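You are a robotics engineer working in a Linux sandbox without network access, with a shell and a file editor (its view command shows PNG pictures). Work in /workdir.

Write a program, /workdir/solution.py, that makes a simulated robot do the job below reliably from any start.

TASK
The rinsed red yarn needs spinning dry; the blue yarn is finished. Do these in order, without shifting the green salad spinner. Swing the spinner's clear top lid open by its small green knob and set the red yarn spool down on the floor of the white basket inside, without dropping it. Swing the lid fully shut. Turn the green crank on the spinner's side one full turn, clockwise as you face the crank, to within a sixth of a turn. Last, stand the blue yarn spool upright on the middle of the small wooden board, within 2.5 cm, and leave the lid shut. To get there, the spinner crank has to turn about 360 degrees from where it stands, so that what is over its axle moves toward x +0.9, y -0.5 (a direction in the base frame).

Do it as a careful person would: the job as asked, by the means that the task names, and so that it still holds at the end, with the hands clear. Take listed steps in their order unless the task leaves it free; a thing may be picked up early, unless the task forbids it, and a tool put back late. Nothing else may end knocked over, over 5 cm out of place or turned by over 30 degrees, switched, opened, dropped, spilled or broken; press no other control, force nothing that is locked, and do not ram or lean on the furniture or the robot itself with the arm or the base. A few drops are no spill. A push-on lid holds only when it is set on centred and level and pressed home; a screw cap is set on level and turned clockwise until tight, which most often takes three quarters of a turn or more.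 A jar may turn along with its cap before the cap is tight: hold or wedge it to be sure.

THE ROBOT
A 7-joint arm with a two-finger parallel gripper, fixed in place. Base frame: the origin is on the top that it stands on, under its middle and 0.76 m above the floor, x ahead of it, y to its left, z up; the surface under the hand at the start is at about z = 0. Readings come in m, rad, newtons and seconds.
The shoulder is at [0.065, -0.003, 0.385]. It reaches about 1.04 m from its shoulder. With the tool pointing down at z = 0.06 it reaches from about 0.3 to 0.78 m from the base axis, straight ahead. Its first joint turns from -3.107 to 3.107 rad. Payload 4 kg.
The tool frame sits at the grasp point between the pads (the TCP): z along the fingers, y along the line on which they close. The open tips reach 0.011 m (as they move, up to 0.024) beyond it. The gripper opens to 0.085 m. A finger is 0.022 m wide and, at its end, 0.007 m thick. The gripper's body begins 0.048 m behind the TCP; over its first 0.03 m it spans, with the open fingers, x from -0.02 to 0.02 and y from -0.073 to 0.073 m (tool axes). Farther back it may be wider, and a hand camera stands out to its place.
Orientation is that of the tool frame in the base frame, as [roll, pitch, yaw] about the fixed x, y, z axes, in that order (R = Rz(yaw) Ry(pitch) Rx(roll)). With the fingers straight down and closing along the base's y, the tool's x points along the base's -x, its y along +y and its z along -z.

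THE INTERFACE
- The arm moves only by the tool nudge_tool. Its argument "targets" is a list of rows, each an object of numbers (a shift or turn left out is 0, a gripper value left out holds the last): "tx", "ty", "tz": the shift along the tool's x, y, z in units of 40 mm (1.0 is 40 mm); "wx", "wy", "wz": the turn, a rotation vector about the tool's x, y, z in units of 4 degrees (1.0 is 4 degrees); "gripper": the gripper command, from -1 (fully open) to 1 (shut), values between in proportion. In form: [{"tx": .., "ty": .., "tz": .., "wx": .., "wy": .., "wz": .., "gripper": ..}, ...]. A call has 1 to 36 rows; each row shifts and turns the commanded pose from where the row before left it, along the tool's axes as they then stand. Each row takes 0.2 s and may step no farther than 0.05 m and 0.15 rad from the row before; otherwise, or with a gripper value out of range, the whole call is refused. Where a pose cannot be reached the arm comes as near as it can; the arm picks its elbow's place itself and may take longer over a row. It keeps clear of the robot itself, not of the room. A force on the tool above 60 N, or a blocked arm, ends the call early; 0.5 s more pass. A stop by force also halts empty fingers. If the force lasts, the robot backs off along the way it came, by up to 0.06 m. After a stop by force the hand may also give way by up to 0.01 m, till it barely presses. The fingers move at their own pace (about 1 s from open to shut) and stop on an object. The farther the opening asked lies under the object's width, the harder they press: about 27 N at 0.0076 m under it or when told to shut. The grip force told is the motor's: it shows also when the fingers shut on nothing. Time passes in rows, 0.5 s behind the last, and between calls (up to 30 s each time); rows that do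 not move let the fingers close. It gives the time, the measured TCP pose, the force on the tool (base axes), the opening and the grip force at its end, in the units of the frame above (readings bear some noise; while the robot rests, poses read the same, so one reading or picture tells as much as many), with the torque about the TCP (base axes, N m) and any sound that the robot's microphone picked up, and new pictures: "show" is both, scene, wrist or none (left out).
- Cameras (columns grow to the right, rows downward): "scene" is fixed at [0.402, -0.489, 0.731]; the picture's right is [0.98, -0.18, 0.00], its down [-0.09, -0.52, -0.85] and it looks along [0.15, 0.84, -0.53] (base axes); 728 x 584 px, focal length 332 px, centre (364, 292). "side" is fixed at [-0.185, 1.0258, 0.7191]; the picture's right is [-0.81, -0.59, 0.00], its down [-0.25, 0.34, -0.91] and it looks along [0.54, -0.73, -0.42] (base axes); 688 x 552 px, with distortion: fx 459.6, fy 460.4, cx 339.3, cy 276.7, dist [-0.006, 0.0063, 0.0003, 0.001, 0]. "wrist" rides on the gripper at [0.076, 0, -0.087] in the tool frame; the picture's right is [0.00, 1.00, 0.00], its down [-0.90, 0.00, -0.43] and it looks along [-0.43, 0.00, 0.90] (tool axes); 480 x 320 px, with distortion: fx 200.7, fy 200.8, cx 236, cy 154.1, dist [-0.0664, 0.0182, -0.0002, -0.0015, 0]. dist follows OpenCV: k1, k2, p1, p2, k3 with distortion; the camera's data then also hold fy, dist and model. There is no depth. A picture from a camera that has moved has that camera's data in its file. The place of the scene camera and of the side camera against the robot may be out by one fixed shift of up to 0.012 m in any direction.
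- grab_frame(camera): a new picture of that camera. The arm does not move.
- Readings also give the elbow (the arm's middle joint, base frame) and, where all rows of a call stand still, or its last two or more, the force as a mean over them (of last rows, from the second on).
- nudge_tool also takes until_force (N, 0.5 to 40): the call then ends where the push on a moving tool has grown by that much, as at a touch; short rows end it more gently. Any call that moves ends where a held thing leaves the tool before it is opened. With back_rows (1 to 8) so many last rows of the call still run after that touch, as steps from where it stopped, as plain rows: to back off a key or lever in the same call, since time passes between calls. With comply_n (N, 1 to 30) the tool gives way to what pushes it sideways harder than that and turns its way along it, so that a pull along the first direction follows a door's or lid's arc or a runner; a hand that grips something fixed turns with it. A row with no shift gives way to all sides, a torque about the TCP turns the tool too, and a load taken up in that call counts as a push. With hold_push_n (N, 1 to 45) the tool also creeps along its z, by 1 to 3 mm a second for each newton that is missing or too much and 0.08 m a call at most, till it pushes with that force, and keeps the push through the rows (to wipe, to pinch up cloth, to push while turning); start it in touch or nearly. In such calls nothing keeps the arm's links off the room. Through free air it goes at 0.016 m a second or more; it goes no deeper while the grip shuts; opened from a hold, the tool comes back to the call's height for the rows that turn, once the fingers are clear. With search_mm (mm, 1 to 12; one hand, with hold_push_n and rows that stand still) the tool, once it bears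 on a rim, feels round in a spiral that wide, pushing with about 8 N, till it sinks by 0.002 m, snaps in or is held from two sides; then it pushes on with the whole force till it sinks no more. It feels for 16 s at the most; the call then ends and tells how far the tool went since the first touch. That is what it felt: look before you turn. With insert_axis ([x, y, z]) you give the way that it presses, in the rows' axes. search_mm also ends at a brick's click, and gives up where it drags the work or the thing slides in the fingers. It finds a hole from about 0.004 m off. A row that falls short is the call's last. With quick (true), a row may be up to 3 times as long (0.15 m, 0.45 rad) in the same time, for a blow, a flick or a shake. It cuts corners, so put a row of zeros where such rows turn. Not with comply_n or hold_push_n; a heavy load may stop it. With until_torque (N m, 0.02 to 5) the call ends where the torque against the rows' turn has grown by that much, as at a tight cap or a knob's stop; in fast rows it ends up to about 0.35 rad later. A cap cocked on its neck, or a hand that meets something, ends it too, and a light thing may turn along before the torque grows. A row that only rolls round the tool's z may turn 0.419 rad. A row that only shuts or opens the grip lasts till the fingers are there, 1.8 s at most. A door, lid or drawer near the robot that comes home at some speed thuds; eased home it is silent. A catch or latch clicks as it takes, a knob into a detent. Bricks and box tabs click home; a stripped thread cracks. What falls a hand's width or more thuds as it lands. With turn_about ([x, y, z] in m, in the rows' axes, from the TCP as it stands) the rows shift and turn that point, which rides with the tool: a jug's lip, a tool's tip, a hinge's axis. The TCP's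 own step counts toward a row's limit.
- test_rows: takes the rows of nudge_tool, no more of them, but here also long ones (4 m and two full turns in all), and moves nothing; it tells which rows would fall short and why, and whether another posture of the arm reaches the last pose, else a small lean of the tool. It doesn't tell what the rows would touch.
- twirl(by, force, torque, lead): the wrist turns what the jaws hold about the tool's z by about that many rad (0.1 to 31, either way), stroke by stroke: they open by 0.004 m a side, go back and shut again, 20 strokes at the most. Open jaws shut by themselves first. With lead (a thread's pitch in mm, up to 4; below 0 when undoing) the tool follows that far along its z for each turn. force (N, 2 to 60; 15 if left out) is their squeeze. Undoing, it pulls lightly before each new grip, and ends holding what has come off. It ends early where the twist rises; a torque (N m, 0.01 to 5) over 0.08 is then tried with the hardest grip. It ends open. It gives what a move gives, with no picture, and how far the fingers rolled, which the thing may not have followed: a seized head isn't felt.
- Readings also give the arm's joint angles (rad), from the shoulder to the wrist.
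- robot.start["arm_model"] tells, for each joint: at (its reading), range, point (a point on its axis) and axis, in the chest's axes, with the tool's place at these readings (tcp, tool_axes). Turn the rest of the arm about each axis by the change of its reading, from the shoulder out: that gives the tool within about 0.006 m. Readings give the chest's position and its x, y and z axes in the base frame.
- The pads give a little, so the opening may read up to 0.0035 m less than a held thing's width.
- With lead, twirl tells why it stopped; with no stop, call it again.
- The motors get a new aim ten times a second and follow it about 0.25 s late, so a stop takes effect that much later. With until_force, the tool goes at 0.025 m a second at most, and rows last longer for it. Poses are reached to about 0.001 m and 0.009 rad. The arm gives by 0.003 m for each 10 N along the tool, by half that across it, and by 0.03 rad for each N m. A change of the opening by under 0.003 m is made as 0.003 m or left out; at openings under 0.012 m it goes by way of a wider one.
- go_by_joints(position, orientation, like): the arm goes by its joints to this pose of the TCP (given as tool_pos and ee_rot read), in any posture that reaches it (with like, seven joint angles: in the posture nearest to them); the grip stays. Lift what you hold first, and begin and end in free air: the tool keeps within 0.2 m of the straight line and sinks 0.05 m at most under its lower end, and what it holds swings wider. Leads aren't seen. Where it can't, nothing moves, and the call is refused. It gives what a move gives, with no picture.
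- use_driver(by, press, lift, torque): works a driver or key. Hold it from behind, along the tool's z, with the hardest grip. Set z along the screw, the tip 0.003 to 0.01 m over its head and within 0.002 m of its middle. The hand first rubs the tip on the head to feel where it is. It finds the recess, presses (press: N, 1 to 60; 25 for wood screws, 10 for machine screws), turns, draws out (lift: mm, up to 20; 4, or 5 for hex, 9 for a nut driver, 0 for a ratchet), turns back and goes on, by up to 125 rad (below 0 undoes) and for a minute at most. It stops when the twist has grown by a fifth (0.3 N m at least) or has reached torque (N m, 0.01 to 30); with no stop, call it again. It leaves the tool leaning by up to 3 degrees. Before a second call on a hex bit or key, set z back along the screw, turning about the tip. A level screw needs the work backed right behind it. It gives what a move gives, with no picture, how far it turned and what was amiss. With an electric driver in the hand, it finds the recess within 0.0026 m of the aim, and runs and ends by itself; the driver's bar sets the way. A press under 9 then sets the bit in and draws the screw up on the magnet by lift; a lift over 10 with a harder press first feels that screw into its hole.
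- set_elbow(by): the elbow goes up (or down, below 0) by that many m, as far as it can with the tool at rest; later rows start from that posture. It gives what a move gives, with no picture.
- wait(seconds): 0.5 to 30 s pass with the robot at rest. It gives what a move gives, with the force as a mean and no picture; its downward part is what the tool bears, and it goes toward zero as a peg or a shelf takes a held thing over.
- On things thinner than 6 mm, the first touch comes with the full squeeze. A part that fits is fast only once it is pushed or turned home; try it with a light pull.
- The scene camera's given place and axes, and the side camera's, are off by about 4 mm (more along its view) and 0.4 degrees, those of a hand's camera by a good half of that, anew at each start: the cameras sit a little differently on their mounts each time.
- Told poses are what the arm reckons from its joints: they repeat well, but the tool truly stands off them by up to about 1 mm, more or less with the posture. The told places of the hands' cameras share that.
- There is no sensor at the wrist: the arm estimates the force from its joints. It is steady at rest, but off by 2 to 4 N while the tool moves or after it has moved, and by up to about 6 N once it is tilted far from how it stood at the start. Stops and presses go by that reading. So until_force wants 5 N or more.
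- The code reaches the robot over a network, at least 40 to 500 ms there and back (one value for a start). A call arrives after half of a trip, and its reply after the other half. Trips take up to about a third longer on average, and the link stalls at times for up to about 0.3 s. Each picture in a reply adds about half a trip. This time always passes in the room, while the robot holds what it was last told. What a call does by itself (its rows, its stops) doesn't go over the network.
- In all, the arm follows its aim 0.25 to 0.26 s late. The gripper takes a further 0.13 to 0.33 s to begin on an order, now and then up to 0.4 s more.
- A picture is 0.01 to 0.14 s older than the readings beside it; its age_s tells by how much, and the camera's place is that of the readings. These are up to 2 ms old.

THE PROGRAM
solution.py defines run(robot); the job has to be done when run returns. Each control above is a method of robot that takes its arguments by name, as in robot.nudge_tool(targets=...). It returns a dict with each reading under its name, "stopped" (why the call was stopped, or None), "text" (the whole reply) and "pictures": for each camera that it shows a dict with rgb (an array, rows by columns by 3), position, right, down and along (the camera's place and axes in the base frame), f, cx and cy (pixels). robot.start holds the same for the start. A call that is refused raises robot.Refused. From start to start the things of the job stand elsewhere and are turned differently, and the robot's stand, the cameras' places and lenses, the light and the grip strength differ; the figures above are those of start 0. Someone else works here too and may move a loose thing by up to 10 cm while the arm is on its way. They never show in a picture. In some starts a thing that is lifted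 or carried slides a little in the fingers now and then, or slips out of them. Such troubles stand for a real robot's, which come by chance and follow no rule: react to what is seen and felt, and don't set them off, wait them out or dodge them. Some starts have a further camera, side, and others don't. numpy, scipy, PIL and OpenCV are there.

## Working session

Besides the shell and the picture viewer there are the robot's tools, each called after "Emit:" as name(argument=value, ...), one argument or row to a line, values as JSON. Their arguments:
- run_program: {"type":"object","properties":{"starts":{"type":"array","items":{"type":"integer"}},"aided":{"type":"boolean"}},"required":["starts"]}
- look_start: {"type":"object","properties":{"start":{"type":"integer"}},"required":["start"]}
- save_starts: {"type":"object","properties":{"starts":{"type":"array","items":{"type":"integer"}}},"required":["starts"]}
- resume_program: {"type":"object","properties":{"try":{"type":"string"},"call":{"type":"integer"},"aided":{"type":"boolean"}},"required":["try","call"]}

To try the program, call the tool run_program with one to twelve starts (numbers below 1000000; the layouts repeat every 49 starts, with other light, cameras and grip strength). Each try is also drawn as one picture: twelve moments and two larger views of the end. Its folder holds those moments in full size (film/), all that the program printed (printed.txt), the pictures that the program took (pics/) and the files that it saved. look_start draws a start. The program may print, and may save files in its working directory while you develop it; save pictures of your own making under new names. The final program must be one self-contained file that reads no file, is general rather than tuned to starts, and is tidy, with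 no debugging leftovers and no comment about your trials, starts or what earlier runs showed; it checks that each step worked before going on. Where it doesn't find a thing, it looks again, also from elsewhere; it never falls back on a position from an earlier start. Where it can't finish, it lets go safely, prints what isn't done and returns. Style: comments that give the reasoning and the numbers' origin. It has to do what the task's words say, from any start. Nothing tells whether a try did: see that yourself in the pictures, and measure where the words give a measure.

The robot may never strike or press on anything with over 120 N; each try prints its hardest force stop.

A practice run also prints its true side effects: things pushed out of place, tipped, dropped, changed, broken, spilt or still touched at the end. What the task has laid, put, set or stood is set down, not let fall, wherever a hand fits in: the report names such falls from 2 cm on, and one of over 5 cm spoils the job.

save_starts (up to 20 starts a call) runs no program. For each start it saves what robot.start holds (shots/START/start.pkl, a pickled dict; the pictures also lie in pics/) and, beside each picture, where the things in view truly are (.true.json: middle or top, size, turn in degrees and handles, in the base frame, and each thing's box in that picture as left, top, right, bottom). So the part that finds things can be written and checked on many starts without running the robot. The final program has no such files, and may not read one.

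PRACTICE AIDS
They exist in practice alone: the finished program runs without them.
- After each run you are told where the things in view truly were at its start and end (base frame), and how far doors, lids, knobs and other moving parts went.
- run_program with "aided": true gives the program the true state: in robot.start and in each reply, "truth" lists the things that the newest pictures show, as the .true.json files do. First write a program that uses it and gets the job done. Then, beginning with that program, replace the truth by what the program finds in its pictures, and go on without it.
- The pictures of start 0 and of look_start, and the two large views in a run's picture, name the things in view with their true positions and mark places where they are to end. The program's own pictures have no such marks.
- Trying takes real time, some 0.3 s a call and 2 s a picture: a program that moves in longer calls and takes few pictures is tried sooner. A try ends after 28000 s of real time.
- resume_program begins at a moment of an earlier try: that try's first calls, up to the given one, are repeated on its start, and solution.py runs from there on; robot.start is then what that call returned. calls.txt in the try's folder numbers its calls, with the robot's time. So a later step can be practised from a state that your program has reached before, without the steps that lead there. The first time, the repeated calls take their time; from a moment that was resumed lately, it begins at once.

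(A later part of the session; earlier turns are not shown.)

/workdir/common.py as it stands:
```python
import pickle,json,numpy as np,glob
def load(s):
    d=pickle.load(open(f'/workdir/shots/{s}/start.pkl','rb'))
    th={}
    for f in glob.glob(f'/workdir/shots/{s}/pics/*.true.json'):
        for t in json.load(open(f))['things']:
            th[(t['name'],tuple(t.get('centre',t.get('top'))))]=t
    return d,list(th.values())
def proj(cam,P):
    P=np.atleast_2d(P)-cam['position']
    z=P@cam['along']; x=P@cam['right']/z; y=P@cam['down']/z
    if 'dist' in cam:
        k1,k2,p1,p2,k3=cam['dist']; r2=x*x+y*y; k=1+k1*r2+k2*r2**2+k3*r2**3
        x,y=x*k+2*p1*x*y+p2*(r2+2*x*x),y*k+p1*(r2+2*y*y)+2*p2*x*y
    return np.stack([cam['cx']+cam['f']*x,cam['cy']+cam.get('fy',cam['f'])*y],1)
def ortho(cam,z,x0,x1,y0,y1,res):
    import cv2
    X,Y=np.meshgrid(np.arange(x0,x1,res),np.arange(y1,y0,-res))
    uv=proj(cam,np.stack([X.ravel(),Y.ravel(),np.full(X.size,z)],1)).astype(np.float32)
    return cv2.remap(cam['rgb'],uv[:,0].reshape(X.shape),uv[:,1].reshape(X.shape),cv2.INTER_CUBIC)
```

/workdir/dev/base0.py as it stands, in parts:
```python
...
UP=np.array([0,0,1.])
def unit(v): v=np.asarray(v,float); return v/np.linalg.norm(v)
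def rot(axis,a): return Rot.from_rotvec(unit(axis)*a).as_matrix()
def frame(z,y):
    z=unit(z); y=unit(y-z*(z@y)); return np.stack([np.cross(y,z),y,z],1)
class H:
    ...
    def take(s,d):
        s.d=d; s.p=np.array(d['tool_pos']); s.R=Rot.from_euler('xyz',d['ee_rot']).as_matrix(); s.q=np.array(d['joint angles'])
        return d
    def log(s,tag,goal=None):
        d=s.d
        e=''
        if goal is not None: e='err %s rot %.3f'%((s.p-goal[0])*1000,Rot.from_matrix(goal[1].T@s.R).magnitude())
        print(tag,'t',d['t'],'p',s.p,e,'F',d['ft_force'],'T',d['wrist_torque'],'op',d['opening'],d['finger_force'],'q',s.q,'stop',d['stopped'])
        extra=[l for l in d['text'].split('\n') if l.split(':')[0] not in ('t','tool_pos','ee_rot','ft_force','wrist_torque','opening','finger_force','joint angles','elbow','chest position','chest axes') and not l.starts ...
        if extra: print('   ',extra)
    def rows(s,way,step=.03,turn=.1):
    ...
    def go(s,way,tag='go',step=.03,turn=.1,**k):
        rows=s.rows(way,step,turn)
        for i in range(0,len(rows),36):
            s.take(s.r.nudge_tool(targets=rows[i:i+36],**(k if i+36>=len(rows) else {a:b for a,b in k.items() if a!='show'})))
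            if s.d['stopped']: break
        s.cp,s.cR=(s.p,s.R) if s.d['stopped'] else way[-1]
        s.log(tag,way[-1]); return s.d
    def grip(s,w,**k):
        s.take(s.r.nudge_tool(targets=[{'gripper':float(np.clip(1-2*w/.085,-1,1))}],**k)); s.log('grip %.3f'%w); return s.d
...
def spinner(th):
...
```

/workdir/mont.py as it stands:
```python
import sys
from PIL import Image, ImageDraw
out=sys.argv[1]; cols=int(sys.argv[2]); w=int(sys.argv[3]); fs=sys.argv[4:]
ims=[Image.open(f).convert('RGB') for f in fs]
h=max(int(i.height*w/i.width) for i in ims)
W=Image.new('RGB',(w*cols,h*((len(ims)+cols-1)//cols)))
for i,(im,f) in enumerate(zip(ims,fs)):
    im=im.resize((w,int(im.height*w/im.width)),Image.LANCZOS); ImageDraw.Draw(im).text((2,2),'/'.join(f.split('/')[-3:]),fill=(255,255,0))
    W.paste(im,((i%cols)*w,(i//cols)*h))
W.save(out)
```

```bash
cd /workdir; d=$(ls -d runs/* | tail -1); grep -v "mean force" $d/printed.txt | sed -e 's/ p \[[^]]*\]//' -e 's/ q \[[^]]*\]//' -e 's/stop None//' | cut -c1-170 | grep -v "^grip 0.036"; python3 mont.py pics/a.png 4 400 $(ls $d/pics/*_wrist.png | tail -14) $(ls $d/pics/*_scene.png | tail -2)
```

```text
go t 2.6 err [ 0.5817 -0.2663 -0.    ] rot 0.002 F [-0.9, 0.5, 0.5] T [-0.22, -0.19, 0.02] op 0.0853 0.1 
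go t 5.4 err [ 0.1671 -0.0674  0.7303] rot 0.004 F [0.5, -0.1, 0.8] T [-0.06, 0.04, -0.04] op 0.0853 0.1 
grip 0.040 t 7.2  F [-1.3, 0.4, 1.7] T [-0.12, -0.17, 0.02] op 0.04 0.0 
go t 9.5 err [0.7063 0.4526 0.7928] rot 0.004 F [-0.6, 0.2, 0.4] T [0.05, -0.2, 0.02] op 0.04 0.1 
grip 0.017 t 11.8  F [0.0, 0.4, 1.0] T [-0.02, -0.09, -0.01] op 0.0217 20.6 
go t 14.3 err [ 0.5804 -0.2203  0.1857] rot 0.006 F [-3.6, 1.0, -0.5] T [-0.01, -0.25, -0.21] op 0.0217 20.4 
go t 18.1 err [ 0.5726 -0.299   0.2857] rot 0.002 F [-0.4, 0.6, 0.8] T [-0.05, -0.08, 0.0] op 0.036 0.1 
    [('r lid', -0.0, [0.352, 0.249, 0.244], [0.59, -0.81, 0.0]), ('crank', 39.4, [0.378, 0.443, 0.094], [0.59, -0.81, 0.0])]
grip 0.017 t 20.2  F [0.2, 1.5, 0.9] T [-0.09, -0.06, 0.03] op 0.0211 20.1 
go t 22.6 err [ 1.031   0.2629 -0.8201] rot 0.012 F [-0.7, 1.2, -3.7] T [0.0, -0.37, -0.22] op 0.0211 20.7 
go t 26.6 err [-0.2768 -1.2159 -0.0201] rot 0.024 F [0.4, 0.7, 1.2] T [-0.03, 0.04, 0.19] op 0.036 0.1 
    [('r lid', -0.0, [0.352, 0.249, 0.244], [0.59, -0.81, 0.0]), ('crank', 78.4, [0.378, 0.444, 0.094], [0.59, -0.81, 0.0])]
grip 0.017 t 28.9  F [1.3, 0.4, 1.0] T [0.01, 0.13, 0.11] op 0.0217 20.7 
go t 31.6 err [-1.2352 -1.6817  0.6928] rot 0.029 F [-0.4, 3.1, -0.7] T [-0.13, -0.27, -0.21] op 0.0217 20.0 
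go t 35.6 err [-1.143  -1.9605  0.0928] rot 0.026 F [0.2, 0.1, 0.9] T [0.01, -0.02, 0.15] op 0.036 0.0 
    [('r lid', -0.0, [0.352, 0.247, 0.244], [0.59, -0.8, 0.0]), ('crank', 118.9, [0.376, 0.442, 0.094], [0.59, -0.8, 0.0])]
grip 0.017 t 37.9  F [0.7, -0.5, 1.2] T [0.06, -0.08, 0.16] op 0.0217 20.2 
go t 40.4 err [-1.1352 -1.9855 -0.1872] rot 0.030 F [1.4, 3.6, -0.6] T [-0.25, -0.31, -0.09] op 0.0217 20.6 
go t 44.1 err [-2.143  -2.4643 -0.1872] rot 0.027 F [-0.1, -0.1, 0.1] T [0.02, -0.1, 0.01] op 0.036 0.1 
    [('r lid', -0.0, [0.351, 0.246, 0.244], [0.6, -0.8, 0.0]), ('crank', 158.6, [0.375, 0.441, 0.094], [0.6, -0.8, 0.0])]
grip 0.017 t 46.6  F [0.4, 0.2, 0.6] T [0.01, -0.05, 0.02] op 0.0217 19.4 
go t 49.1 err [-1.3365 -2.3518  0.6128] rot 0.034 F [1.0, 1.9, 2.8] T [0.05, -0.6, -0.14] op 0.0217 19.8 
go t 52.8 err [-2.3443 -3.2306 -1.6872] rot 0.026 F [-0.7, -0.3, 0.8] T [0.01, -0.18, 0.06] op 0.036 0.0 
    [('r lid', -0.0, [0.351, 0.246, 0.244], [0.6, -0.8, 0.0]), ('crank', 198.6, [0.374, 0.441, 0.094], [0.6, -0.8, 0.0])]
grip 0.017 t 54.9  F [-0.8, -1.8, 3.1] T [0.1, -0.13, 0.11] op 0.0217 20.0 
go t 57.3 err [-1.4365 -1.5557 -1.8072] rot 0.034 F [-0.4, 1.1, 3.6] T [-0.03, -0.44, -0.06] op 0.0211 19.9 
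go t 61.0 err [-2.5443 -2.4344 -2.6072] rot 0.027 F [0.3, 0.4, 1.1] T [0.04, -0.09, -0.08] op 0.036 0.0 
    [('r lid', -0.0, [0.35, 0.248, 0.244], [0.59, -0.8, 0.0]), ('crank', 240.3, [0.375, 0.442, 0.094], [0.59, -0.8, 0.0])]
grip 0.017 t 63.5  F [-2.5, -0.7, 1.3] T [0.01, -0.17, -0.05] op 0.0211 20.8 
go t 65.8 err [-0.7027 -1.0002 -2.0201] rot 0.026 F [1.3, 2.6, 0.2] T [-0.17, 0.0, -0.09] op 0.0211 20.5 
go t 69.5 err [-1.8105 -1.579  -1.7201] rot 0.029 F [0.0, 0.1, 0.8] T [0.17, 0.04, 0.05] op 0.0357 0.1 
    [('r lid', -0.0, [0.35, 0.248, 0.244], [0.59, -0.81, 0.0]), ('crank', 280.3, [0.375, 0.443, 0.094], [0.59, -0.81, 0.0])]
grip 0.017 t 71.8  F [-0.1, 0.2, 1.9] T [0.16, 0.01, 0.0] op 0.0211 20.5 
go t 74.2 err [-0.1521 -0.9171 -1.8143] rot 0.024 F [-1.1, 1.4, 0.4] T [-0.02, -0.15, -0.12] op 0.0211 20.4 
go t 77.9 err [-0.5599 -1.9959 -0.5143] rot 0.028 F [-0.1, 0.5, 0.6] T [0.02, 0.02, 0.06] op 0.036 0.0 
    [('r lid', -0.0, [0.35, 0.248, 0.244], [0.59, -0.81, 0.0]), ('crank', 320.8, [0.375, 0.442, 0.094], [0.59, -0.81, 0.0])]
grip 0.017 t 80.0  F [-0.2, 0.4, 0.7] T [0.07, 0.05, 0.06] op 0.0217 19.8 
go t 82.3 err [ 0.1142 -1.1687 -0.3072] rot 0.026 F [-0.5, 2.4, 0.3] T [-0.19, -0.08, -0.15] op 0.0217 20.4 
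go t 86.0 err [-0.5937 -1.9474 -0.8072] rot 0.024 F [0.1, -0.9, 1.8] T [0.14, -0.06, 0.07] op 0.036 0.0 
    [('r lid', -0.0, [0.35, 0.248, 0.244], [0.59, -0.81, 0.0]), ('crank', 360.7, [0.375, 0.442, 0.094], [0.59, -0.81, 0.0])]
go t 89.9 err [-8.947  -8.6166  0.4826] rot 0.022 F [-1.0, 0.2, -0.7] T [-0.08, -0.34, -0.04] op 0.036 0.2 
go t 94.0 err [-8.5593 -7.2587  1.3   ] rot 0.027 F [-2.3, 1.4, 0.5] T [-0.18, -0.28, -0.04] op 0.036 0.0 
grip 0.050 t 95.5  F [-1.8, 1.0, 0.4] T [-0.15, -0.23, -0.07] op 0.0499 0.1 
go t 98.2 err [-5.8593 -5.0587  1.7   ] rot 0.026 F [-0.4, 0.6, 1.8] T [-0.16, -0.16, -0.08] op 0.0499 0.0 
grip 0.020 t 100.4  F [-2.7, 3.1, 2.2] T [-0.12, -0.08, -0.24] op 0.026 19.7 
go t 102.7 err [-6.4206 -7.0535  2.0382] rot 0.031 F [3.5, 3.0, 0.9] T [-0.03, -0.23, -0.16] op 0.026 20.5 
    [('r lid', 29.8, [0.347, 0.245, 0.244], [0.58, -0.81, 0.0]), ('crank', 360.7, [0.375, 0.439, 0.094], [0.58, -0.81, 0.0])]
go t 105.1 err [-7.7296 -6.6178  3.6677] rot 0.044 F [2.0, 5.6, 8.3] T [-0.18, -0.4, -0.23] op 0.026 20.5 
    [('r lid', 60.0, [0.346, 0.244, 0.244], [0.58, -0.81, 0.0]), ('crank', 360.7, [0.374, 0.438, 0.094], [0.58, -0.81, 0.0])]
go t 107.5 err [-8.6852 -6.4046  4.1578] rot 0.048 F [-0.8, 4.9, 12.4] T [-0.07, -0.58, -0.22] op 0.026 20.2 
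    [('r lid', 80.2, [0.346, 0.244, 0.244], [0.58, -0.81, 0.0]), ('crank', 360.7, [0.374, 0.438, 0.094], [0.58, -0.81, 0.0])]
go t 109.9 err [-10.1456  -6.6371   3.2297] rot 0.046 F [-5.2, 3.6, 16.5] T [-0.1, -0.13, -0.29] op 0.026 20.2 
    [('r lid', 94.5, [0.346, 0.244, 0.244], [0.58, -0.81, 0.0]), ('crank', 360.7, [0.374, 0.438, 0.094], [0.58, -0.81, 0.0])]
grip 0.050 t 112.3  F [-0.8, 1.7, -0.7] T [-0.25, -0.13, -0.16] op 0.0505 0.0 
    [('r lid', 94.4, [0.346, 0.244, 0.244], [0.58, -0.81, 0.0]), ('crank', 360.7, [0.374, 0.438, 0.094], [0.58, -0.81, 0.0])]
grip 0.020 t 117.5  F [-1.3, 2.1, -0.4] T [-0.39, -0.23, -0.37] op 0.026 20.3 
go t 118.7 err [-9.6767 -6.6407  3.2502] rot 0.037 F [-4.1, 1.3, 13.2] T [-0.08, -0.23, -0.33] op 0.026 19.7 
    [('r lid', 90.4, [0.346, 0.244, 0.244], [0.58, -0.81, 0.0]), ('crank', 360.7, [0.374, 0.438, 0.094], [0.58, -0.81, 0.0])]
grip 0.050 t 120.8  F [-2.3, 1.4, 0.2] T [-0.16, -0.36, -0.26] op 0.0505 0.0 
    [('r lid', 90.1, [0.346, 0.244, 0.244], [0.58, -0.81, 0.0]), ('crank', 360.7, [0.374, 0.438, 0.094], [0.58, -0.81, 0.0])]
grip 0.020 t 125.9  F [-2.0, 1.1, 0.1] T [-0.01, -0.19, -0.11] op 0.026 20.4 
go t 127.1 err [-9.5029 -6.7137  2.9669] rot 0.034 F [-2.6, 3.5, 11.3] T [-0.22, -0.12, -0.33] op 0.026 19.9 
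    [('r lid', 86.4, [0.346, 0.244, 0.244], [0.58, -0.81, 0.0]), ('crank', 360.7, [0.374, 0.438, 0.094], [0.58, -0.81, 0.0])]
grip 0.050 t 129.2  F [-0.2, 1.8, -0.2] T [-0.31, -0.17, -0.18] op 0.0505 0.0 
    [('r lid', 86.3, [0.346, 0.244, 0.244], [0.58, -0.81, 0.0]), ('crank', 360.7, [0.374, 0.438, 0.094], [0.58, -0.81, 0.0])]
grip 0.020 t 134.5  F [-0.7, 2.3, 0.1] T [-0.47, -0.31, -0.39] op 0.026 19.9 
go t 135.6 err [-8.9624 -6.511   2.4852] rot 0.033 F [-2.8, 2.4, 10.6] T [0.09, -0.25, -0.2] op 0.026 20.0 
    [('r lid', 82.2, [0.346, 0.244, 0.244], [0.58, -0.81, 0.0]), ('crank', 360.7, [0.374, 0.438, 0.094], [0.58, -0.81, 0.0])]
grip 0.050 t 137.8  F [-1.9, 0.4, -0.3] T [-0.07, -0.41, -0.18] op 0.0505 0.2 
    [('r lid', 82.2, [0.346, 0.244, 0.244], [0.58, -0.81, 0.0]), ('crank', 360.7, [0.374, 0.438, 0.094], [0.58, -0.81, 0.0])]
grip 0.020 t 142.9  F [-2.0, 0.5, -0.3] T [-0.05, -0.33, -0.03] op 0.026 20.0 
go t 144.1 err [-8.993  -6.5872  2.0055] rot 0.035 F [-0.2, 0.5, 10.1] T [-0.08, -0.15, -0.11] op 0.026 20.9 
    [('r lid', 78.2, [0.346, 0.244, 0.244], [0.58, -0.81, 0.0]), ('crank', 360.7, [0.374, 0.438, 0.094], [0.58, -0.81, 0.0])]
grip 0.050 t 146.2  F [-0.6, -0.6, 0.6] T [-0.07, -0.15, -0.09] op 0.0505 0.1 
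    [('r lid', -0.0, [0.346, 0.244, 0.244], [0.58, -0.81, 0.0]), ('crank', 360.7, [0.374, 0.438, 0.094], [0.58, -0.81, 0.0])]
grip 0.020 t 150.6  F [-0.6, -0.6, 0.7] T [-0.09, -0.16, -0.09] op 0.0205 0.1 
```

View /workdir/pics/a.png

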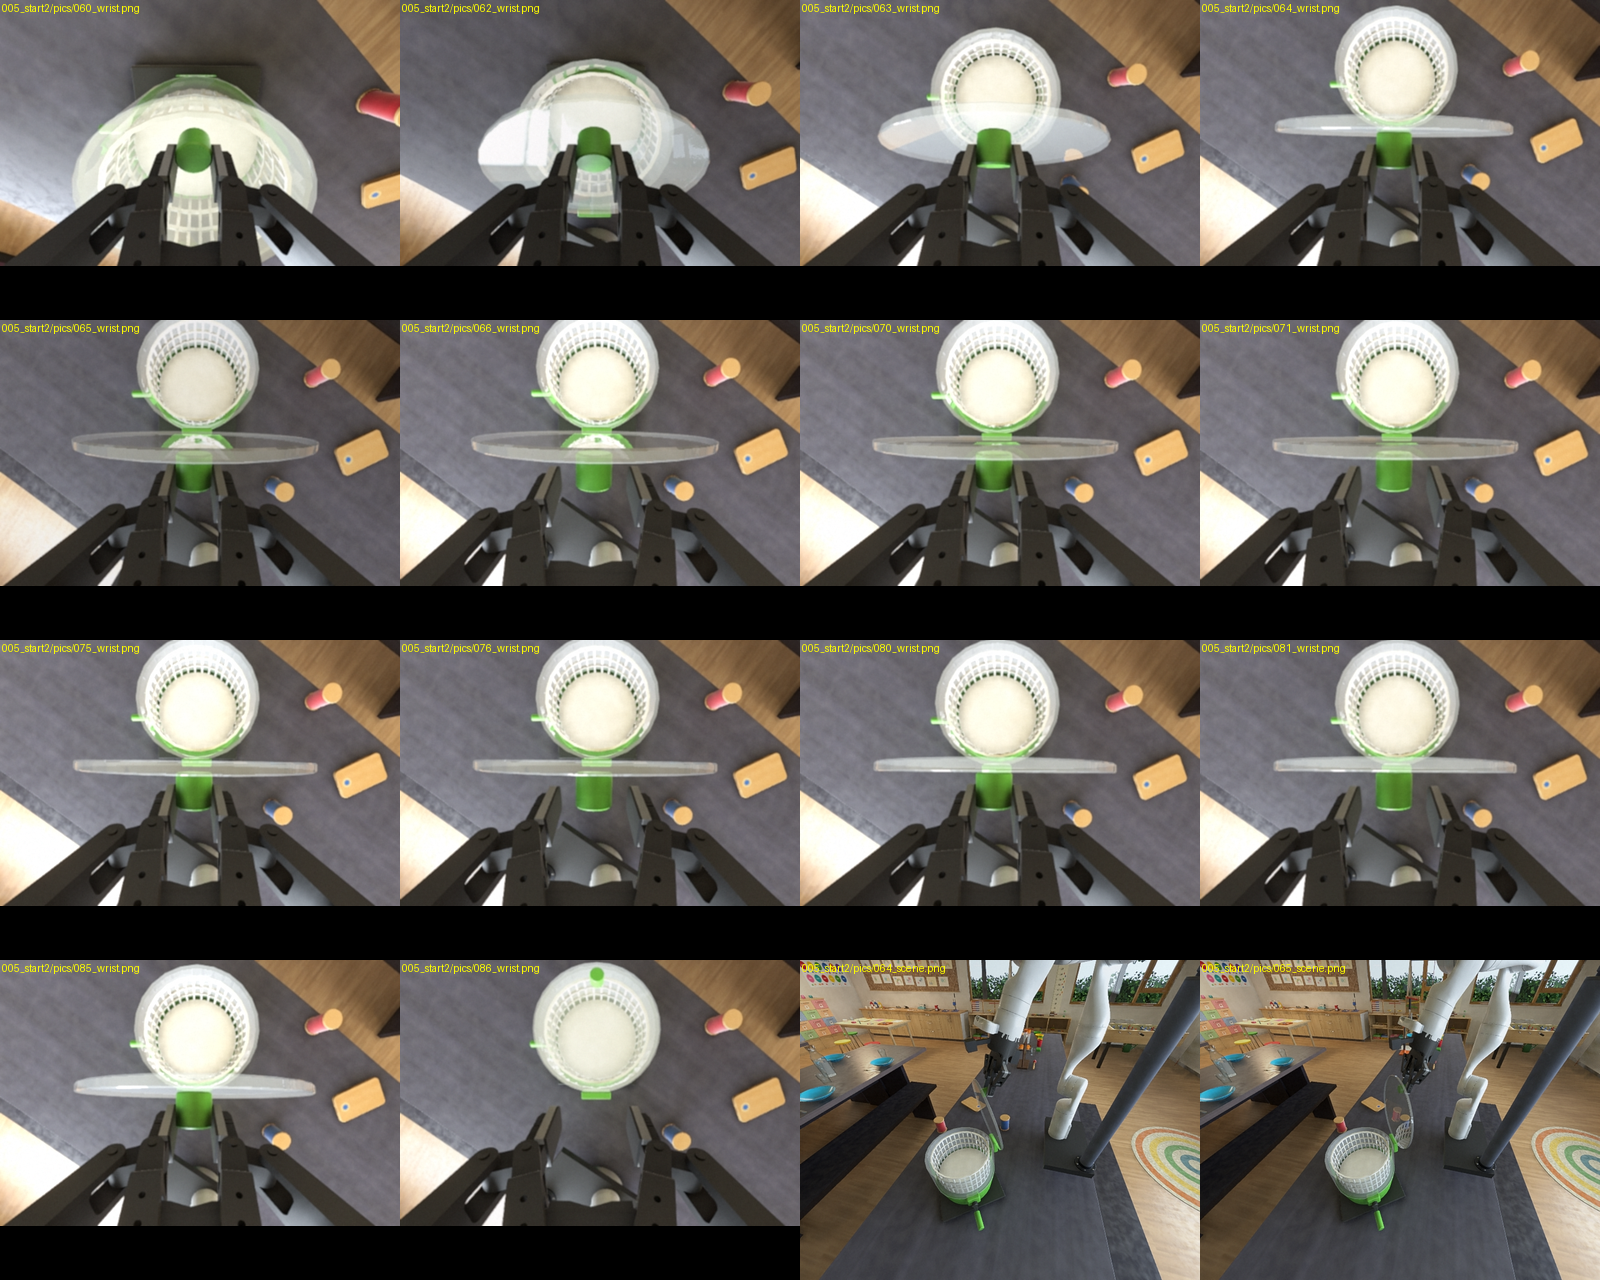

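```bash
cd /workdir; python3 - <<'E'
s=open('dev/base0.py').read()
s=s.replace("if goal is not None: e='err %s rot %.3f'%((s.p-goal[0])*1000,Rot.from_matrix(goal[1].T@s.R).magnitude())","goal=(s.cp,s.cR); e='err %s rot %s'%(np.round((s.p-goal[0])*1000,1),np.round(1000*Rot.from_matrix(s.R@goal[1].T).as_rotvec()))")
open('dev/base0.py','w').write(s)
E
cat > dev/e4.py <<'E'
def run(robot):
    h=H(robot)
    c,X,Y=spinner(robot.start['truth'])
    ax=c+.192*X+.094*UP
    hp=lambda a: ax+rot(-X,np.radians(a))@(-.065*UP)
    z=unit(-UP-.2*X)
    R=[R for R in (frame(z,Y),frame(z,-Y)) if R[:,0]@X>0][0]
    def cp(a,b,back=.005):
        Rb=rot(-X,np.radians(b))@R
        return (hp(a)-back*Rb[:,2],Rb)
    h.go([(hp(0)+.4*UP,R)])
    h.go([(hp(0)-.12*z,R)])
    h.grip(.04)
    h.go([cp(0,-20)],step=.015)
    for a in range(0,160,40):
        h.grip(.017)
        h.go([cp(a+d,-20+d) for d in np.linspace(0,40,9)[1:]])
        h.take(robot.wait(seconds=1)); h.log('wait')
        h.grip(.036)
        h.take(robot.wait(seconds=1)); h.log('wait')
        h.go([cp(a+40,20-d) for d in np.linspace(0,40,9)[1:]])
    p,R=h.cp,h.cR
    h.go([(p-.08*R[:,2],R)])
    h.go([(p+.3*UP,R)],step=.048)
    h.go([(p+.3*UP,R)],step=.048)
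    h.go([(p+.3*UP+.2*X,R)],step=.048)
    h.go([(p+.3*UP+.2*X,R)],step=.048)
    h.go([(p+.3*UP,R)],step=.048)
    h.go([(p+.3*UP,R)],step=.048)
    h.go([(p+.3*UP,R@rot(UP,1))],turn=.14)
    h.go([(p+.3*UP,R@rot(UP,1))],turn=.14)
    h.go([(p+.3*UP,R)],turn=.14)
    h.go([(p+.3*UP,R)],turn=.14)
    print(robot.test_rows(targets=h.rows([(p+.3*UP+X,R)],.2,1))['text'])
    print(robot.test_rows(targets=h.rows([(p+.3*UP+X,R)],.2,1)))
    print(robot.test_rows(targets=[{'wz':20}]*4)['text'])
    print(robot.test_rows(targets=[{'wz':-20}]*4)['text'])
    print(robot.test_rows(targets=h.rows([(np.array([0,.17,.3]),R)],.1,1))['text'])
    print(h.d.keys())
E
cat dev/base0.py dev/e4.py > solution.py
```

```text
(no output)
```

Emit:
run_program(
  starts=[2],
  aided=true,
)

```text
start 2: the program ran to its end; ended at 76 s after 44 calls; force stops 0; side effects: salad spinner was pushed out of place; picture: runs/006_start2/film.png
truly, at the start (base frame, m): spinner lid middle [0.463, 0.33, 0.246], turned to -0.0 degrees (shut 0.0, open 95.0); yarn spool middle [0.751, 0.036, 0.045], turned 35.0 degrees; spinner basket top [0.461, 0.328, 0.119], turned 126.0 degrees; spinner crank middle [0.358, 0.469, 0.045], turned to -0.0 degrees (shut 0.0, open 360.0); yarn spool middle [0.365, -0.078, 0.045], turned 34.0 degrees; breakfast board middle [0.653, -0.274, 0.006], turned 62.0 degrees
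truly, at the end (base frame, m): spinner lid middle [0.498, 0.212, 0.246], turned to -0.0 degrees (shut 0.0, open 95.0); yarn spool middle [0.751, 0.036, 0.045], turned 35.0 degrees; spinner basket top [0.496, 0.21, 0.119], turned -10.0 degrees; spinner crank middle [0.425, 0.371, 0.141], turned to 158.3 degrees (shut 0.0, open 360.0); yarn spool middle [0.365, -0.078, 0.045], turned 34.0 degrees; breakfast board middle [0.653, -0.274, 0.006], turned 62.0 degrees; spinner basket middle [0.496, 0.21, 0.146], turned to 950.1 degrees (shut 0.0, open 360.0); salad spinner middle [0.493, 0.211, 0.125], turned 120.0 degrees
truly, parts that move: spinner lid turns from 0 (shut) to 95 (open) degrees: -0 at the start, -0 to 0.2 on the way, -0 at the end; spinner crank turns from 0 (shut) to 360 (open) degrees: -0 at the start, -0 to 158.7 on the way, 158.3 at the end; spinner basket turns from 0 (shut) to 360 (open) degrees: -0 at the start, -0 to 472.2 on the way, 472.2 at the end; spinner basket turns from 0 (shut) to 360 (open) degrees: 235.1 at the start, 234.5 to 471.8 on the way, 471.8 at the end; spinner basket turns from 0 (shut) to 360 (open) degrees: 716.3 at the start, 715.5 to 716.8 on the way, 716.8 at the end; spinner basket turns from 0 (shut) to 360 (open) degrees: 952.1 at the start, 951.1 to 952.1 on the way, 951.5 at the end; spinner basket turns from 0 (shut) to 360 (open) degrees: 950.1 at the start, 950.1 to 950.1 on the way, 950.1 at the end; spinner basket turns from 0 (shut) to 360 (open) degrees: 950.1 at the start, 950.1 to 950.1 on the way, 950.1 at the end
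ow 2: joint 6 at its end (1 is at the shoulder); short by 0.194 m and 0.0 rad; no clear posture reaches the last pose from here)
{'stopped': None, 'text': 'would fall short: row 2, 3, 4, 5 (row 2: joint 6 at its end (1 is at the shoulder); short by 0.194 m and 0.0 rad; no clear posture reaches the last pose from here)', 'would fall short': 'row 2, 3, 4, 5 (row 2: joint 6 at its end (1 is at the shoulder); short by 0.194 m and 0.0 rad; no clear posture reaches the last pose from here)', 'truth': [{'name': 'spinner lid', 'centre': [0.498, 0.212, 0.246], 'handles': [[0.574, 0.255, 0.262]], 'moves': 'turns', 'axis': [0.5, -0.87, 0.0], 'pivot': [0.379, 0.143, 0.244], 'now': -0.0, 'shut_open': [0.0, 95.0]}, {'name': 'yarn spool', 'centre': [0.751, 0.036, 0.045], 'size': [0.06, 0.06, 0.09], 'yaw': 35.0, 'tilt': 0, 'foot_top_z': [0.0, 0.09]}, {'name': 'spinner basket', 'top': [0.496, 0.21, 0.119], 'size': [0.15, 0.15], 'yaw': -10.0}, {'name': 'spinner crank', 'centre': [0.425, 0.371, 0.141], 'handles': [[0.424, 0.386, 0.155]], 'moves': 'turns', 'axis': [0.5, -0.87, 0.0], 'pivot': [0.426, 0.334, 0.094], 'now': 158.3, 'shut_open': [0.0, 360.0]}, {'name': 'yarn spool', 'centre': [0.365, -0.078, 0.045], 'size': [0.06, 0.06, 0.09], 'yaw': 34.0, 'tilt': 0, 'foot_top_z': [0.0, 0.09]}, {'name': 'breakfast board', 'centre': [0.653, -0.274, 0.006], 'size': [0.11, 0.18, 0.012], 'yaw': 62.0, 'tilt': 0, 'foot_top_z': [0.0, 0.012]}, {'name': 'spinner basket', 'centre': [0.496, 0.21, 0.146], 'moves': 'turns', 'axis': [0.0, 0.0, 1.0], 'pivot': [0.496, 0.21, 0.113], 'now': 950.1, 'shut_open': [0.0, 360.0]}, {'name': 'salad spinner', 'centre': [0.493, 0.211, 0.125], 'size': [0.275, 0.275, 0.25], 'yaw': 120.0, 'tilt': 0, 'foot_top_z': [0.0, 0.25]}], 'pictures': {}}
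would fall short: row 4 (row 4: joint 6, 7 at its end (1 is at the shoulder); short by 0.003 m and 0.436 rad; another posture of the arm reaches the last pose)
would fall short: row 2, 3, 4 (row 2: joint 6, 7 at its end (1 is at the shoulder); short by 0.001 m and 0.698 rad; another posture of the arm reaches the last pose)
would fall short: row 6 (row 6: joint 4 at its end (1 is at the shoulder); short by 0.074 m and 0.0 rad; no clear posture reaches the last pose from here)
dict_keys(['stopped', 'text', 't', 'tool_pos', 'ee_rot', 'ft_force', 'mean force', 'wrist_torque', 'opening', 'finger_force', 'joint angles', 'elbow', "joints allow a turn about the tool's z of", 'chest position', 'chest axes', 'truth', 'pictures'])
```

```bash
cd /workdir; d=$(ls -d runs/* | tail -1); grep -v "mean force" $d/printed.txt | sed -e 's/ p \[[^]]*\]//' -e 's/ q \[[^]]*\]//' -e 's/stop None//' | cut -c1-170 | head -28
```

```text
go t 2.7 err [ 0.4  0.6 -0. ] rot [-2. -0. -4.] F [-1.5, 1.6, 1.4] T [-0.27, -0.23, 0.0] op 0.0853 0.1 
go t 5.4 err [0.8 0.4 0.6] rot [-4. -5. -3.] F [0.5, 0.0, 0.6] T [-0.09, 0.01, -0.03] op 0.0853 0.1 
grip 0.040 t 7.2 err [ 0.3 -0.1  0.3] rot [-0. -4. -0.] F [-0.9, 0.4, 1.7] T [-0.12, -0.16, 0.03] op 0.04 0.0 
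go t 9.6 err [ 0.7 -0.1  0.8] rot [ 1. -3. -1.] F [0.6, 1.3, 0.5] T [-0.09, -0.01, 0.0] op 0.04 0.1 
grip 0.017 t 12.0 err [ 0.4 -0.6  0.5] rot [ 1. -3. -1.] F [1.0, 0.6, 0.7] T [-0.03, 0.05, -0.06] op 0.0217 20.3 
go t 14.3 err [ 0.8 -0.4  0.2] rot [ 4.  1. -4.] F [-2.0, 0.2, -0.2] T [-0.25, -0.31, -0.4] op 0.0217 20.2 
wait t 16.1 err [ 0.7 -0.4  0.2] rot [ 3.  3. -5.] F [-2.1, -0.3, 0.1] T [-0.26, -0.3, -0.4] op 0.0217 20.6 
grip 0.036 t 17.4 err [ 0.7 -0.4  0.2] rot [ 3.  3. -5.] F [-1.9, 1.2, -0.8] T [-0.16, -0.31, -0.22] op 0.036 0.2 
wait t 19.2 err [ 0.7 -0.4  0.1] rot [ 3.  3. -5.] F [-1.9, 1.2, -0.7] T [-0.16, -0.31, -0.21] op 0.036 0.0 
go t 21.7 err [ 0.2 -0.6  0.1] rot [ 5. -2.  3.] F [-0.3, -1.2, 1.7] T [0.26, -0.03, 0.07] op 0.036 0.1 
grip 0.017 t 23.9 err [ 0.3 -0.2  0.3] rot [ 5. -2.  2.] F [0.0, -0.1, 1.7] T [0.21, -0.07, 0.05] op 0.0211 20.3 
go t 26.2 err [ 0.7 -0.2 -0.2] rot [ 5. -4. -4.] F [-0.7, 1.4, -4.1] T [-0.13, -0.04, -0.1] op 0.0211 20.5 
wait t 28.0 err [ 0.7 -0.2 -0.4] rot [ 2. -3. -4.] F [-1.1, 0.7, -3.6] T [-0.12, -0.11, -0.08] op 0.0211 20.0 
grip 0.036 t 29.4 err [0.8 0.1 0.8] rot [ 2. -3. -4.] F [-1.7, 1.4, 0.4] T [-0.26, -0.19, -0.18] op 0.036 0.0 
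wait t 31.1 err [ 0.7 -0.   0.6] rot [ 1. -2. -4.] F [-1.7, 1.4, 0.3] T [-0.28, -0.18, -0.15] op 0.036 0.1 
go t 34.0 err [-0.1 -0.5  0.8] rot [ 16. -22.  -2.] F [1.1, 0.5, 1.6] T [0.02, 0.04, -0.03] op 0.036 0.0 
grip 0.017 t 36.1 err [ 0.1 -0.6 -0.2] rot [ 16. -22.  -0.] F [-0.8, -1.5, 1.0] T [-0.01, -0.07, 0.01] op 0.0217 20.5 
go t 38.9 err [-1.2 -1.4  0.8] rot [ 22. -26.   3.] F [-1.4, 3.4, -0.6] T [-0.08, -0.44, -0.1] op 0.0217 20.7 
wait t 40.6 err [-1.1 -1.3  0.6] rot [ 19. -23.   3.] F [-1.3, 3.8, 0.4] T [-0.12, -0.43, -0.14] op 0.0217 20.1 
grip 0.036 t 42.0 err [-0.9 -2.1 -0. ] rot [ 20. -22.   1.] F [-1.2, 1.2, -0.3] T [-0.28, -0.27, -0.09] op 0.036 0.0 
wait t 43.8 err [-1.  -2.1 -0.2] rot [ 19. -23.   3.] F [-1.2, 1.1, -0.3] T [-0.26, -0.29, -0.07] op 0.036 0.1 
go t 46.2 err [-1.  -1.9  0.1] rot [ 16. -22.  -3.] F [0.2, -0.9, 0.9] T [0.33, -0.16, 0.11] op 0.036 0.1 
grip 0.017 t 48.4 err [-0.9 -1.9 -0.2] rot [ 15. -24.  -2.] F [2.5, -0.2, 0.5] T [0.48, -0.15, 0.13] op 0.0217 20.1 
go t 50.9 err [-1.7 -2.3  0.2] rot [ 18. -24.   3.] F [0.2, 3.2, -1.4] T [-0.28, -0.21, 0.07] op 0.0217 20.6 
wait t 52.6 err [-1.5 -2.2  0.2] rot [ 16. -21.   2.] F [0.1, 4.2, -0.4] T [-0.28, -0.28, 0.04] op 0.0217 20.1 
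grip 0.036 t 54.0 err [-1.6 -2.6  0. ] rot [ 16. -21.   2.] F [-1.3, 2.1, 0.2] T [-0.31, -0.17, -0.2] op 0.036 0.0 
wait t 55.7 err [-1.6 -2.5  0.1] rot [ 16. -21.   2.] F [-1.3, 2.1, 0.2] T [-0.29, -0.16, -0.2] op 0.036 0.1 
go t 58.1 err [-1.9 -2.4  0.6] rot [ 20. -15.   3.] F [-0.4, 0.1, 0.4] T [0.14, -0.14, 0.13] op 0.036 0.1 
```

```bash
cd /workdir; d=$(ls -d runs/* | tail -1); grep -v "mean force" $d/printed.txt | sed -e 's/ T \[[^]]*\]//' -e 's/stop None//' | cut -c1-200 | sed -n '13,17p;28,45p' | grep -v truth
```

```text
wait t 28.0 p [0.3986 0.5203 0.0869] err [ 0.7 -0.2 -0.4] rot [ 2. -3. -4.] F [-1.1, 0.7, -3.6] op 0.0211 20.0 q [1.333 1.007 0.304 1.466 0.202 0.508 0.803] 
grip 0.036 t 29.4 p [0.3987 0.5206 0.0881] err [0.8 0.1 0.8] rot [ 2. -3. -4.] F [-1.7, 1.4, 0.4] op 0.036 0.0 q [1.333 1.005 0.304 1.466 0.202 0.51  0.803] 
wait t 31.1 p [0.3986 0.5205 0.0879] err [ 0.7 -0.   0.6] rot [ 1. -2. -4.] F [-1.7, 1.4, 0.3] op 0.036 0.1 q [1.333 1.005 0.304 1.466 0.202 0.51  0.803] 
go t 34.0 p [0.4005 0.522  0.0881] err [-0.1 -0.5  0.8] rot [ 16. -22.  -2.] F [1.1, 0.5, 1.6] op 0.036 0.0 q [1.023 1.569 0.065 0.03  0.003 1.913 1.223] 
grip 0.017 t 36.1 p [0.4007 0.5219 0.0871] err [ 0.1 -0.6 -0.2] rot [ 16. -22.  -0.] F [-0.8, -1.5, 1.0] op 0.0217 20.5 q [1.023 1.569 0.065 0.033 0.003 1.909 1.223] 
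go t 58.1 p [0.3649 0.4955 0.1603] err [-1.9 -2.4  0.6] rot [ 20. -15.   3.] F [-0.4, 0.1, 0.4] op 0.036 0.1 q [ 1.08   1.197  0.133  0.663 -0.061  1.653  1.237] 
go t 59.5 p [0.3757 0.5214 0.2336] err [-3.5 -5.   0.2] rot [ 22. -19.   2.] F [-0.6, -0.1, 0.9] op 0.036 0.1 q [ 1.056  1.326  0.131  0.127 -0.068  2.056  1.216] 
go t 61.2 p [0.3718 0.5143 0.2645] err [   5.    16.4 -195.2] rot [ 21. -27.   3.] F [-0.1, -0.6, 0.7] op 0.036 0.1 q [ 1.065  1.248  0.133  0.208 -0.058  2.051  1.222] 
    ['out of reach, approached as far as the arm can: row 1 (row 1: joint 6 at its end (1 is at the shoulder); short by 0.012 m and 0.0 rad)']
go t 62.9 p [0.3718 0.5145 0.2659] err [   5.    16.6 -193.8] rot [ 23. -27.   3.] F [0.2, -0.5, 0.3] op 0.036 0.0 q [ 1.063  1.248  0.133  0.204 -0.058  2.054  1.222] 
go t 63.8 p [0.3652 0.521  0.2653] err [ 116.4 -138.3 -194.4] rot [ 31. -25.   4.] F [0.7, 0.0, 0.8] op 0.036 0.0 q [ 1.073  1.257  0.127  0.185 -0.065  2.059  1.206] 
    ['out of reach, approached as far as the arm can: row 1 (row 1: joint 6 at its end (1 is at the shoulder); short by 0.031 m and 0.0 rad)']
go t 64.8 p [0.3652 0.5211 0.2653] err [ 116.4 -138.2 -194.4] rot [ 31. -25.   4.] F [0.8, 0.0, 0.8] op 0.036 0.0 q [ 1.073  1.255  0.127  0.187 -0.065  2.059  1.206] 
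go t 66.6 p [0.4836 0.3584 0.2661] err [ 116.8 -139.5 -193.6] rot [ 35. -22.   2.] F [-1.2, 0.9, 2.2] op 0.0363 0.8 q [0.799 0.965 0.063 0.824 0.094 1.681 1.478] 
go t 67.6 p [0.4836 0.3585 0.266 ] err [ 116.8 -139.4 -193.7] rot [ 31. -23.   4.] F [-2.1, 1.5, 2.3] op 0.0363 0.9 q [0.801 0.967 0.065 0.82  0.096 1.684 1.478] 
go t 70.0 p [0.4833 0.3597 0.2627] err [ 116.5 -138.2 -197. ] rot [ 31. -30.   5.] F [0.0, 1.9, 0.3] op 0.036 0.1 q [ 0.878  0.97   0.265  0.836 -0.044  1.669  0.552] 
go t 70.9 p [0.4828 0.36   0.2638] err [ 116.  -137.9 -195.9] rot [ 31. -30.   5.] F [-0.8, 0.7, 0.9] op 0.036 0.0 q [ 0.878  0.97   0.267  0.834 -0.045  1.672  0.552] 
go t 73.3 p [0.4835 0.3592 0.2641] err [ 116.7 -138.7 -195.6] rot [ 29. -31.  -0.] F [0.1, 0.7, 1.9] op 0.036 0.0 q [0.801 0.967 0.058 0.826 0.105 1.676 1.466] 
go t 74.2 p [0.4833 0.3595 0.2642] err [ 116.5 -138.4 -195.5] rot [ 29. -31.  -2.] F [0.1, 0.6, 1.9] op 0.036 0.0 q [0.803 0.967 0.058 0.826 0.103 1.677 1.464] 
would fall short: row 2, 3, 4, 5 (row 2: joint 6 at its end (1 is at the shoulder); short by 0.194 m and 0.0 rad; no clear posture reaches the last pose from here)
{'stopped': None, 'text': 'would fall short: row 2, 3, 4, 5 (row 2: joint 6 at its end (1 is at the shoulder); short by 0.194 m and 0.0 rad; no clear posture reaches the last pose from here)', 'would 
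would fall short: row 4 (row 4: joint 6, 7 at its end (1 is at the shoulder); short by 0.003 m and 0.436 rad; another posture of the arm reaches the last pose)
would fall short: row 2, 3, 4 (row 2: joint 6, 7 at its end (1 is at the shoulder); short by 0.001 m and 0.698 rad; another posture of the arm reaches the last pose)
```

View /workdir/runs/006_start2/film.png

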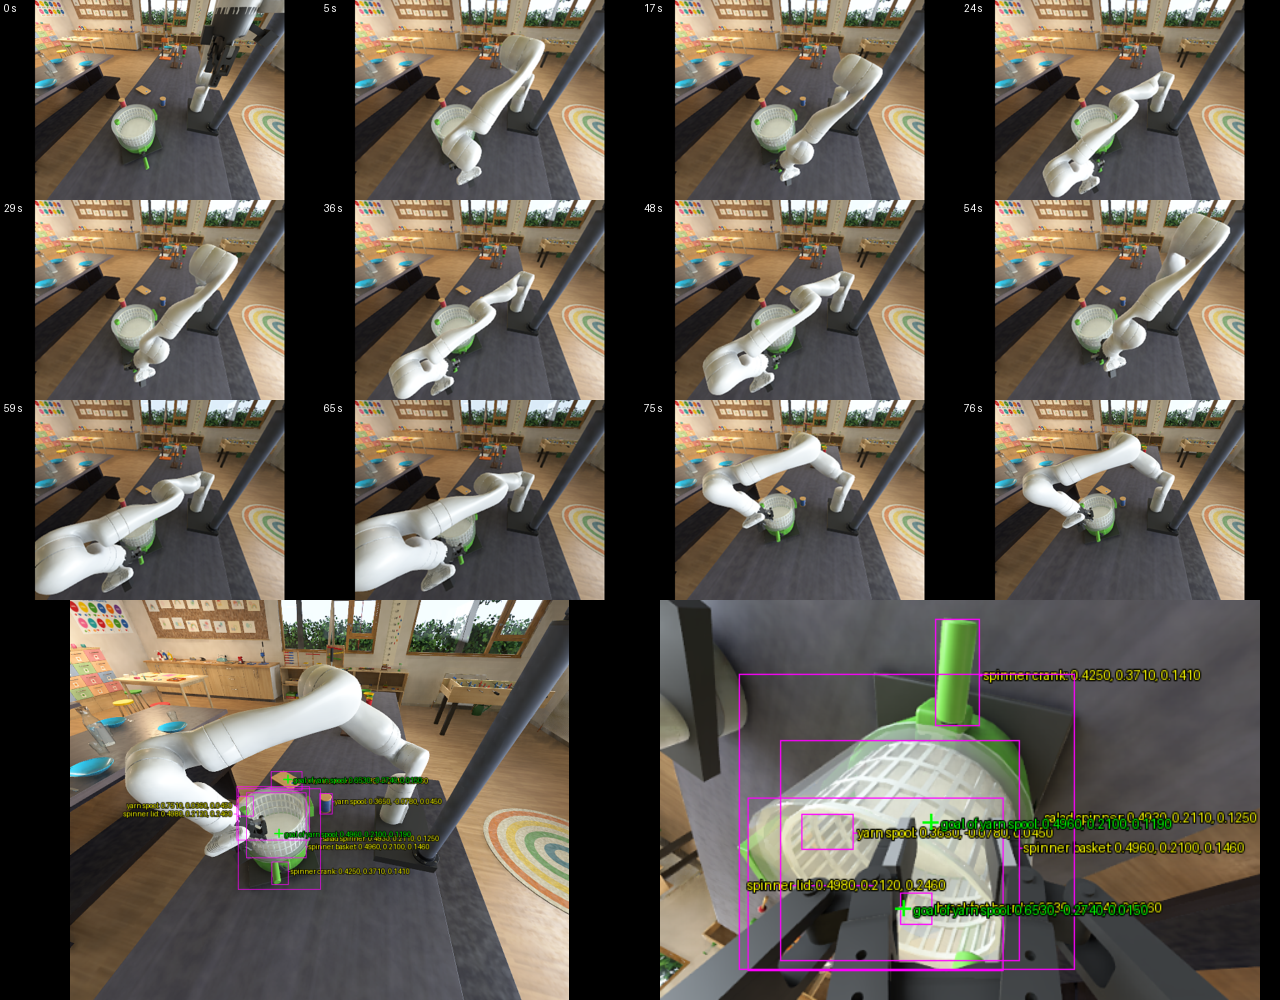

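```bash
cd /workdir; cat > dev/fit0.py <<'E'
import sys; sys.path.insert(0,'/workdir')
from common import *
import cv2
from scipy.spatial.transform import Rotation as Rot
from scipy.optimize import least_squares
from scipy.ndimage import map_coordinates
from PIL import Image
def loadpic(f):
    j=json.load(open(f.replace('.png','.json')))
    c={k:(np.array(v) if isinstance(v,list) else v) for k,v in j.items()}
    c['rgb']=np.array(Image.open(f).convert('RGB')); return c
def pose_truth(th):
    lid=[t for t in th if t['name']=='spinner lid'][0]
    kn=np.array(lid['handles'][0]); pv=np.array(lid['pivot'])
    cr=[t for t in th if t['name']=='spinner crank'][0]
    A=np.array([[0,.1355],[0,-.089],[.142,0],[.1875,0],[0,-.003]]);B=np.array([pv[:2],kn[:2],cr['pivot'][:2],cr['handles'][0][:2],lid['centre'][:2]])
    a=(A-A.mean(0))@[1,1j]; b=(B-B.mean(0))@[1,1j]; yaw=np.angle((b*a.conj()).sum())
    c=B.mean(0)@[1,1j]-np.exp(1j*yaw)*(A.mean(0)@[1,1j])
    return np.array([c.real,c.imag,pv[2]-.244,yaw])
def world(pose,P): return P@Rot.from_rotvec([0,0,pose[3]]).as_matrix().T+pose[:3]
def ring(r,z,cx=0,cy=0,n=48):
    a=np.linspace(0,2*np.pi,n,endpoint=False); return np.stack([cx+r*np.cos(a),cy+r*np.sin(a),np.full(n,z)],1)
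def box(x0,x1,y0,y1,z0,z1): return np.array([[x,y,z] for x in(x0,x1) for y in(y0,y1) for z in(z0,z1)])
if __name__=='__main__':
    # geometry of the truth itself
    L=[]
    for s in range(36):
        d,th=load(s); p=pose_truth(th); R=Rot.from_rotvec([0,0,p[3]]).as_matrix()
        lid=[t for t in th if t['name']=='spinner lid'][0]; cr=[t for t in th if t['name']=='spinner crank'][0]; b=[t for t in th if t['name']=='spinner basket']
        if not b: continue
        b=b[0]
        L.append((np.array([lid['pivot'],lid['handles'][0],lid['centre'],cr['pivot'],cr['handles'][0],b.get('top',b.get('pivot'))])-p[:3])@R)
    print(np.round(np.mean(L,0),4),np.round(np.std(L,0),4))
    ims=[]
    for s,c in [(5,'side'),(13,'side'),(2,'side'),(9,'side'),(20,'scene'),(33,'scene')]:
        d,th=load(s); p=pose_truth(th); cam=d['pictures'][c]
        u=proj(cam,p[:3]+[0,0,.13])[0]; h=cam['f']*.21/((p[:3]+[0,0,.13]-cam['position'])@cam['along']); k=300/h
        M=np.array([[k,0,300-k*u[0]],[0,k,300-k*u[1]]]); im=cv2.warpAffine(cam['rgb'],M,(600,600),flags=cv2.INTER_CUBIC)
        def dr(P,col=(255,0,0)):
            for q in proj(cam,world(p,P))@M[:,:2].T+M[:,2]: cv2.circle(im,(int(q[0]),int(q[1])),1,col,-1)
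        dr(ring(.125,.25));dr(ring(.125,.1),(255,0,255));dr(ring(.105,.012));dr(ring(.105,.23),(0,0,255));dr(ring(.1,.119),(0,0,255))
        dr(ring(.013,.274,0,-.089,12));dr(ring(.013,.25,0,-.089,12))
        dr(box(-.03,.03,.128,.141,.2,.25));dr(box(.11,.14,-.025,.025,.07,.118));dr(box(-.135,.135,-.135,.135,0,.012),(255,255,0))
        for x in (.158,.217): dr(ring(.011,x,0,.029,12)[:,[2,0,1]])
        ims.append(im)
    Image.fromarray(np.vstack([np.hstack(ims[:3]),np.hstack(ims[3:])])).save('pics/a.png')
E
python3 dev/fit0.py
```

```text
[[ 0.000e+00  1.355e-01  2.440e-01]
 [-2.000e-04 -8.960e-02  2.620e-01]
 [-2.000e-04 -2.500e-03  2.460e-01]
 [ 1.419e-01  1.000e-04  9.400e-02]
 [ 1.879e-01  0.000e+00  2.900e-02]
 [-2.000e-04  4.000e-04  1.185e-01]] [[0.0002 0.0002 0.    ]
 [0.0003 0.0002 0.    ]
 [0.0003 0.0003 0.    ]
 [0.0002 0.0002 0.    ]
 [0.0003 0.0002 0.    ]
 [0.0003 0.0003 0.0017]]
```

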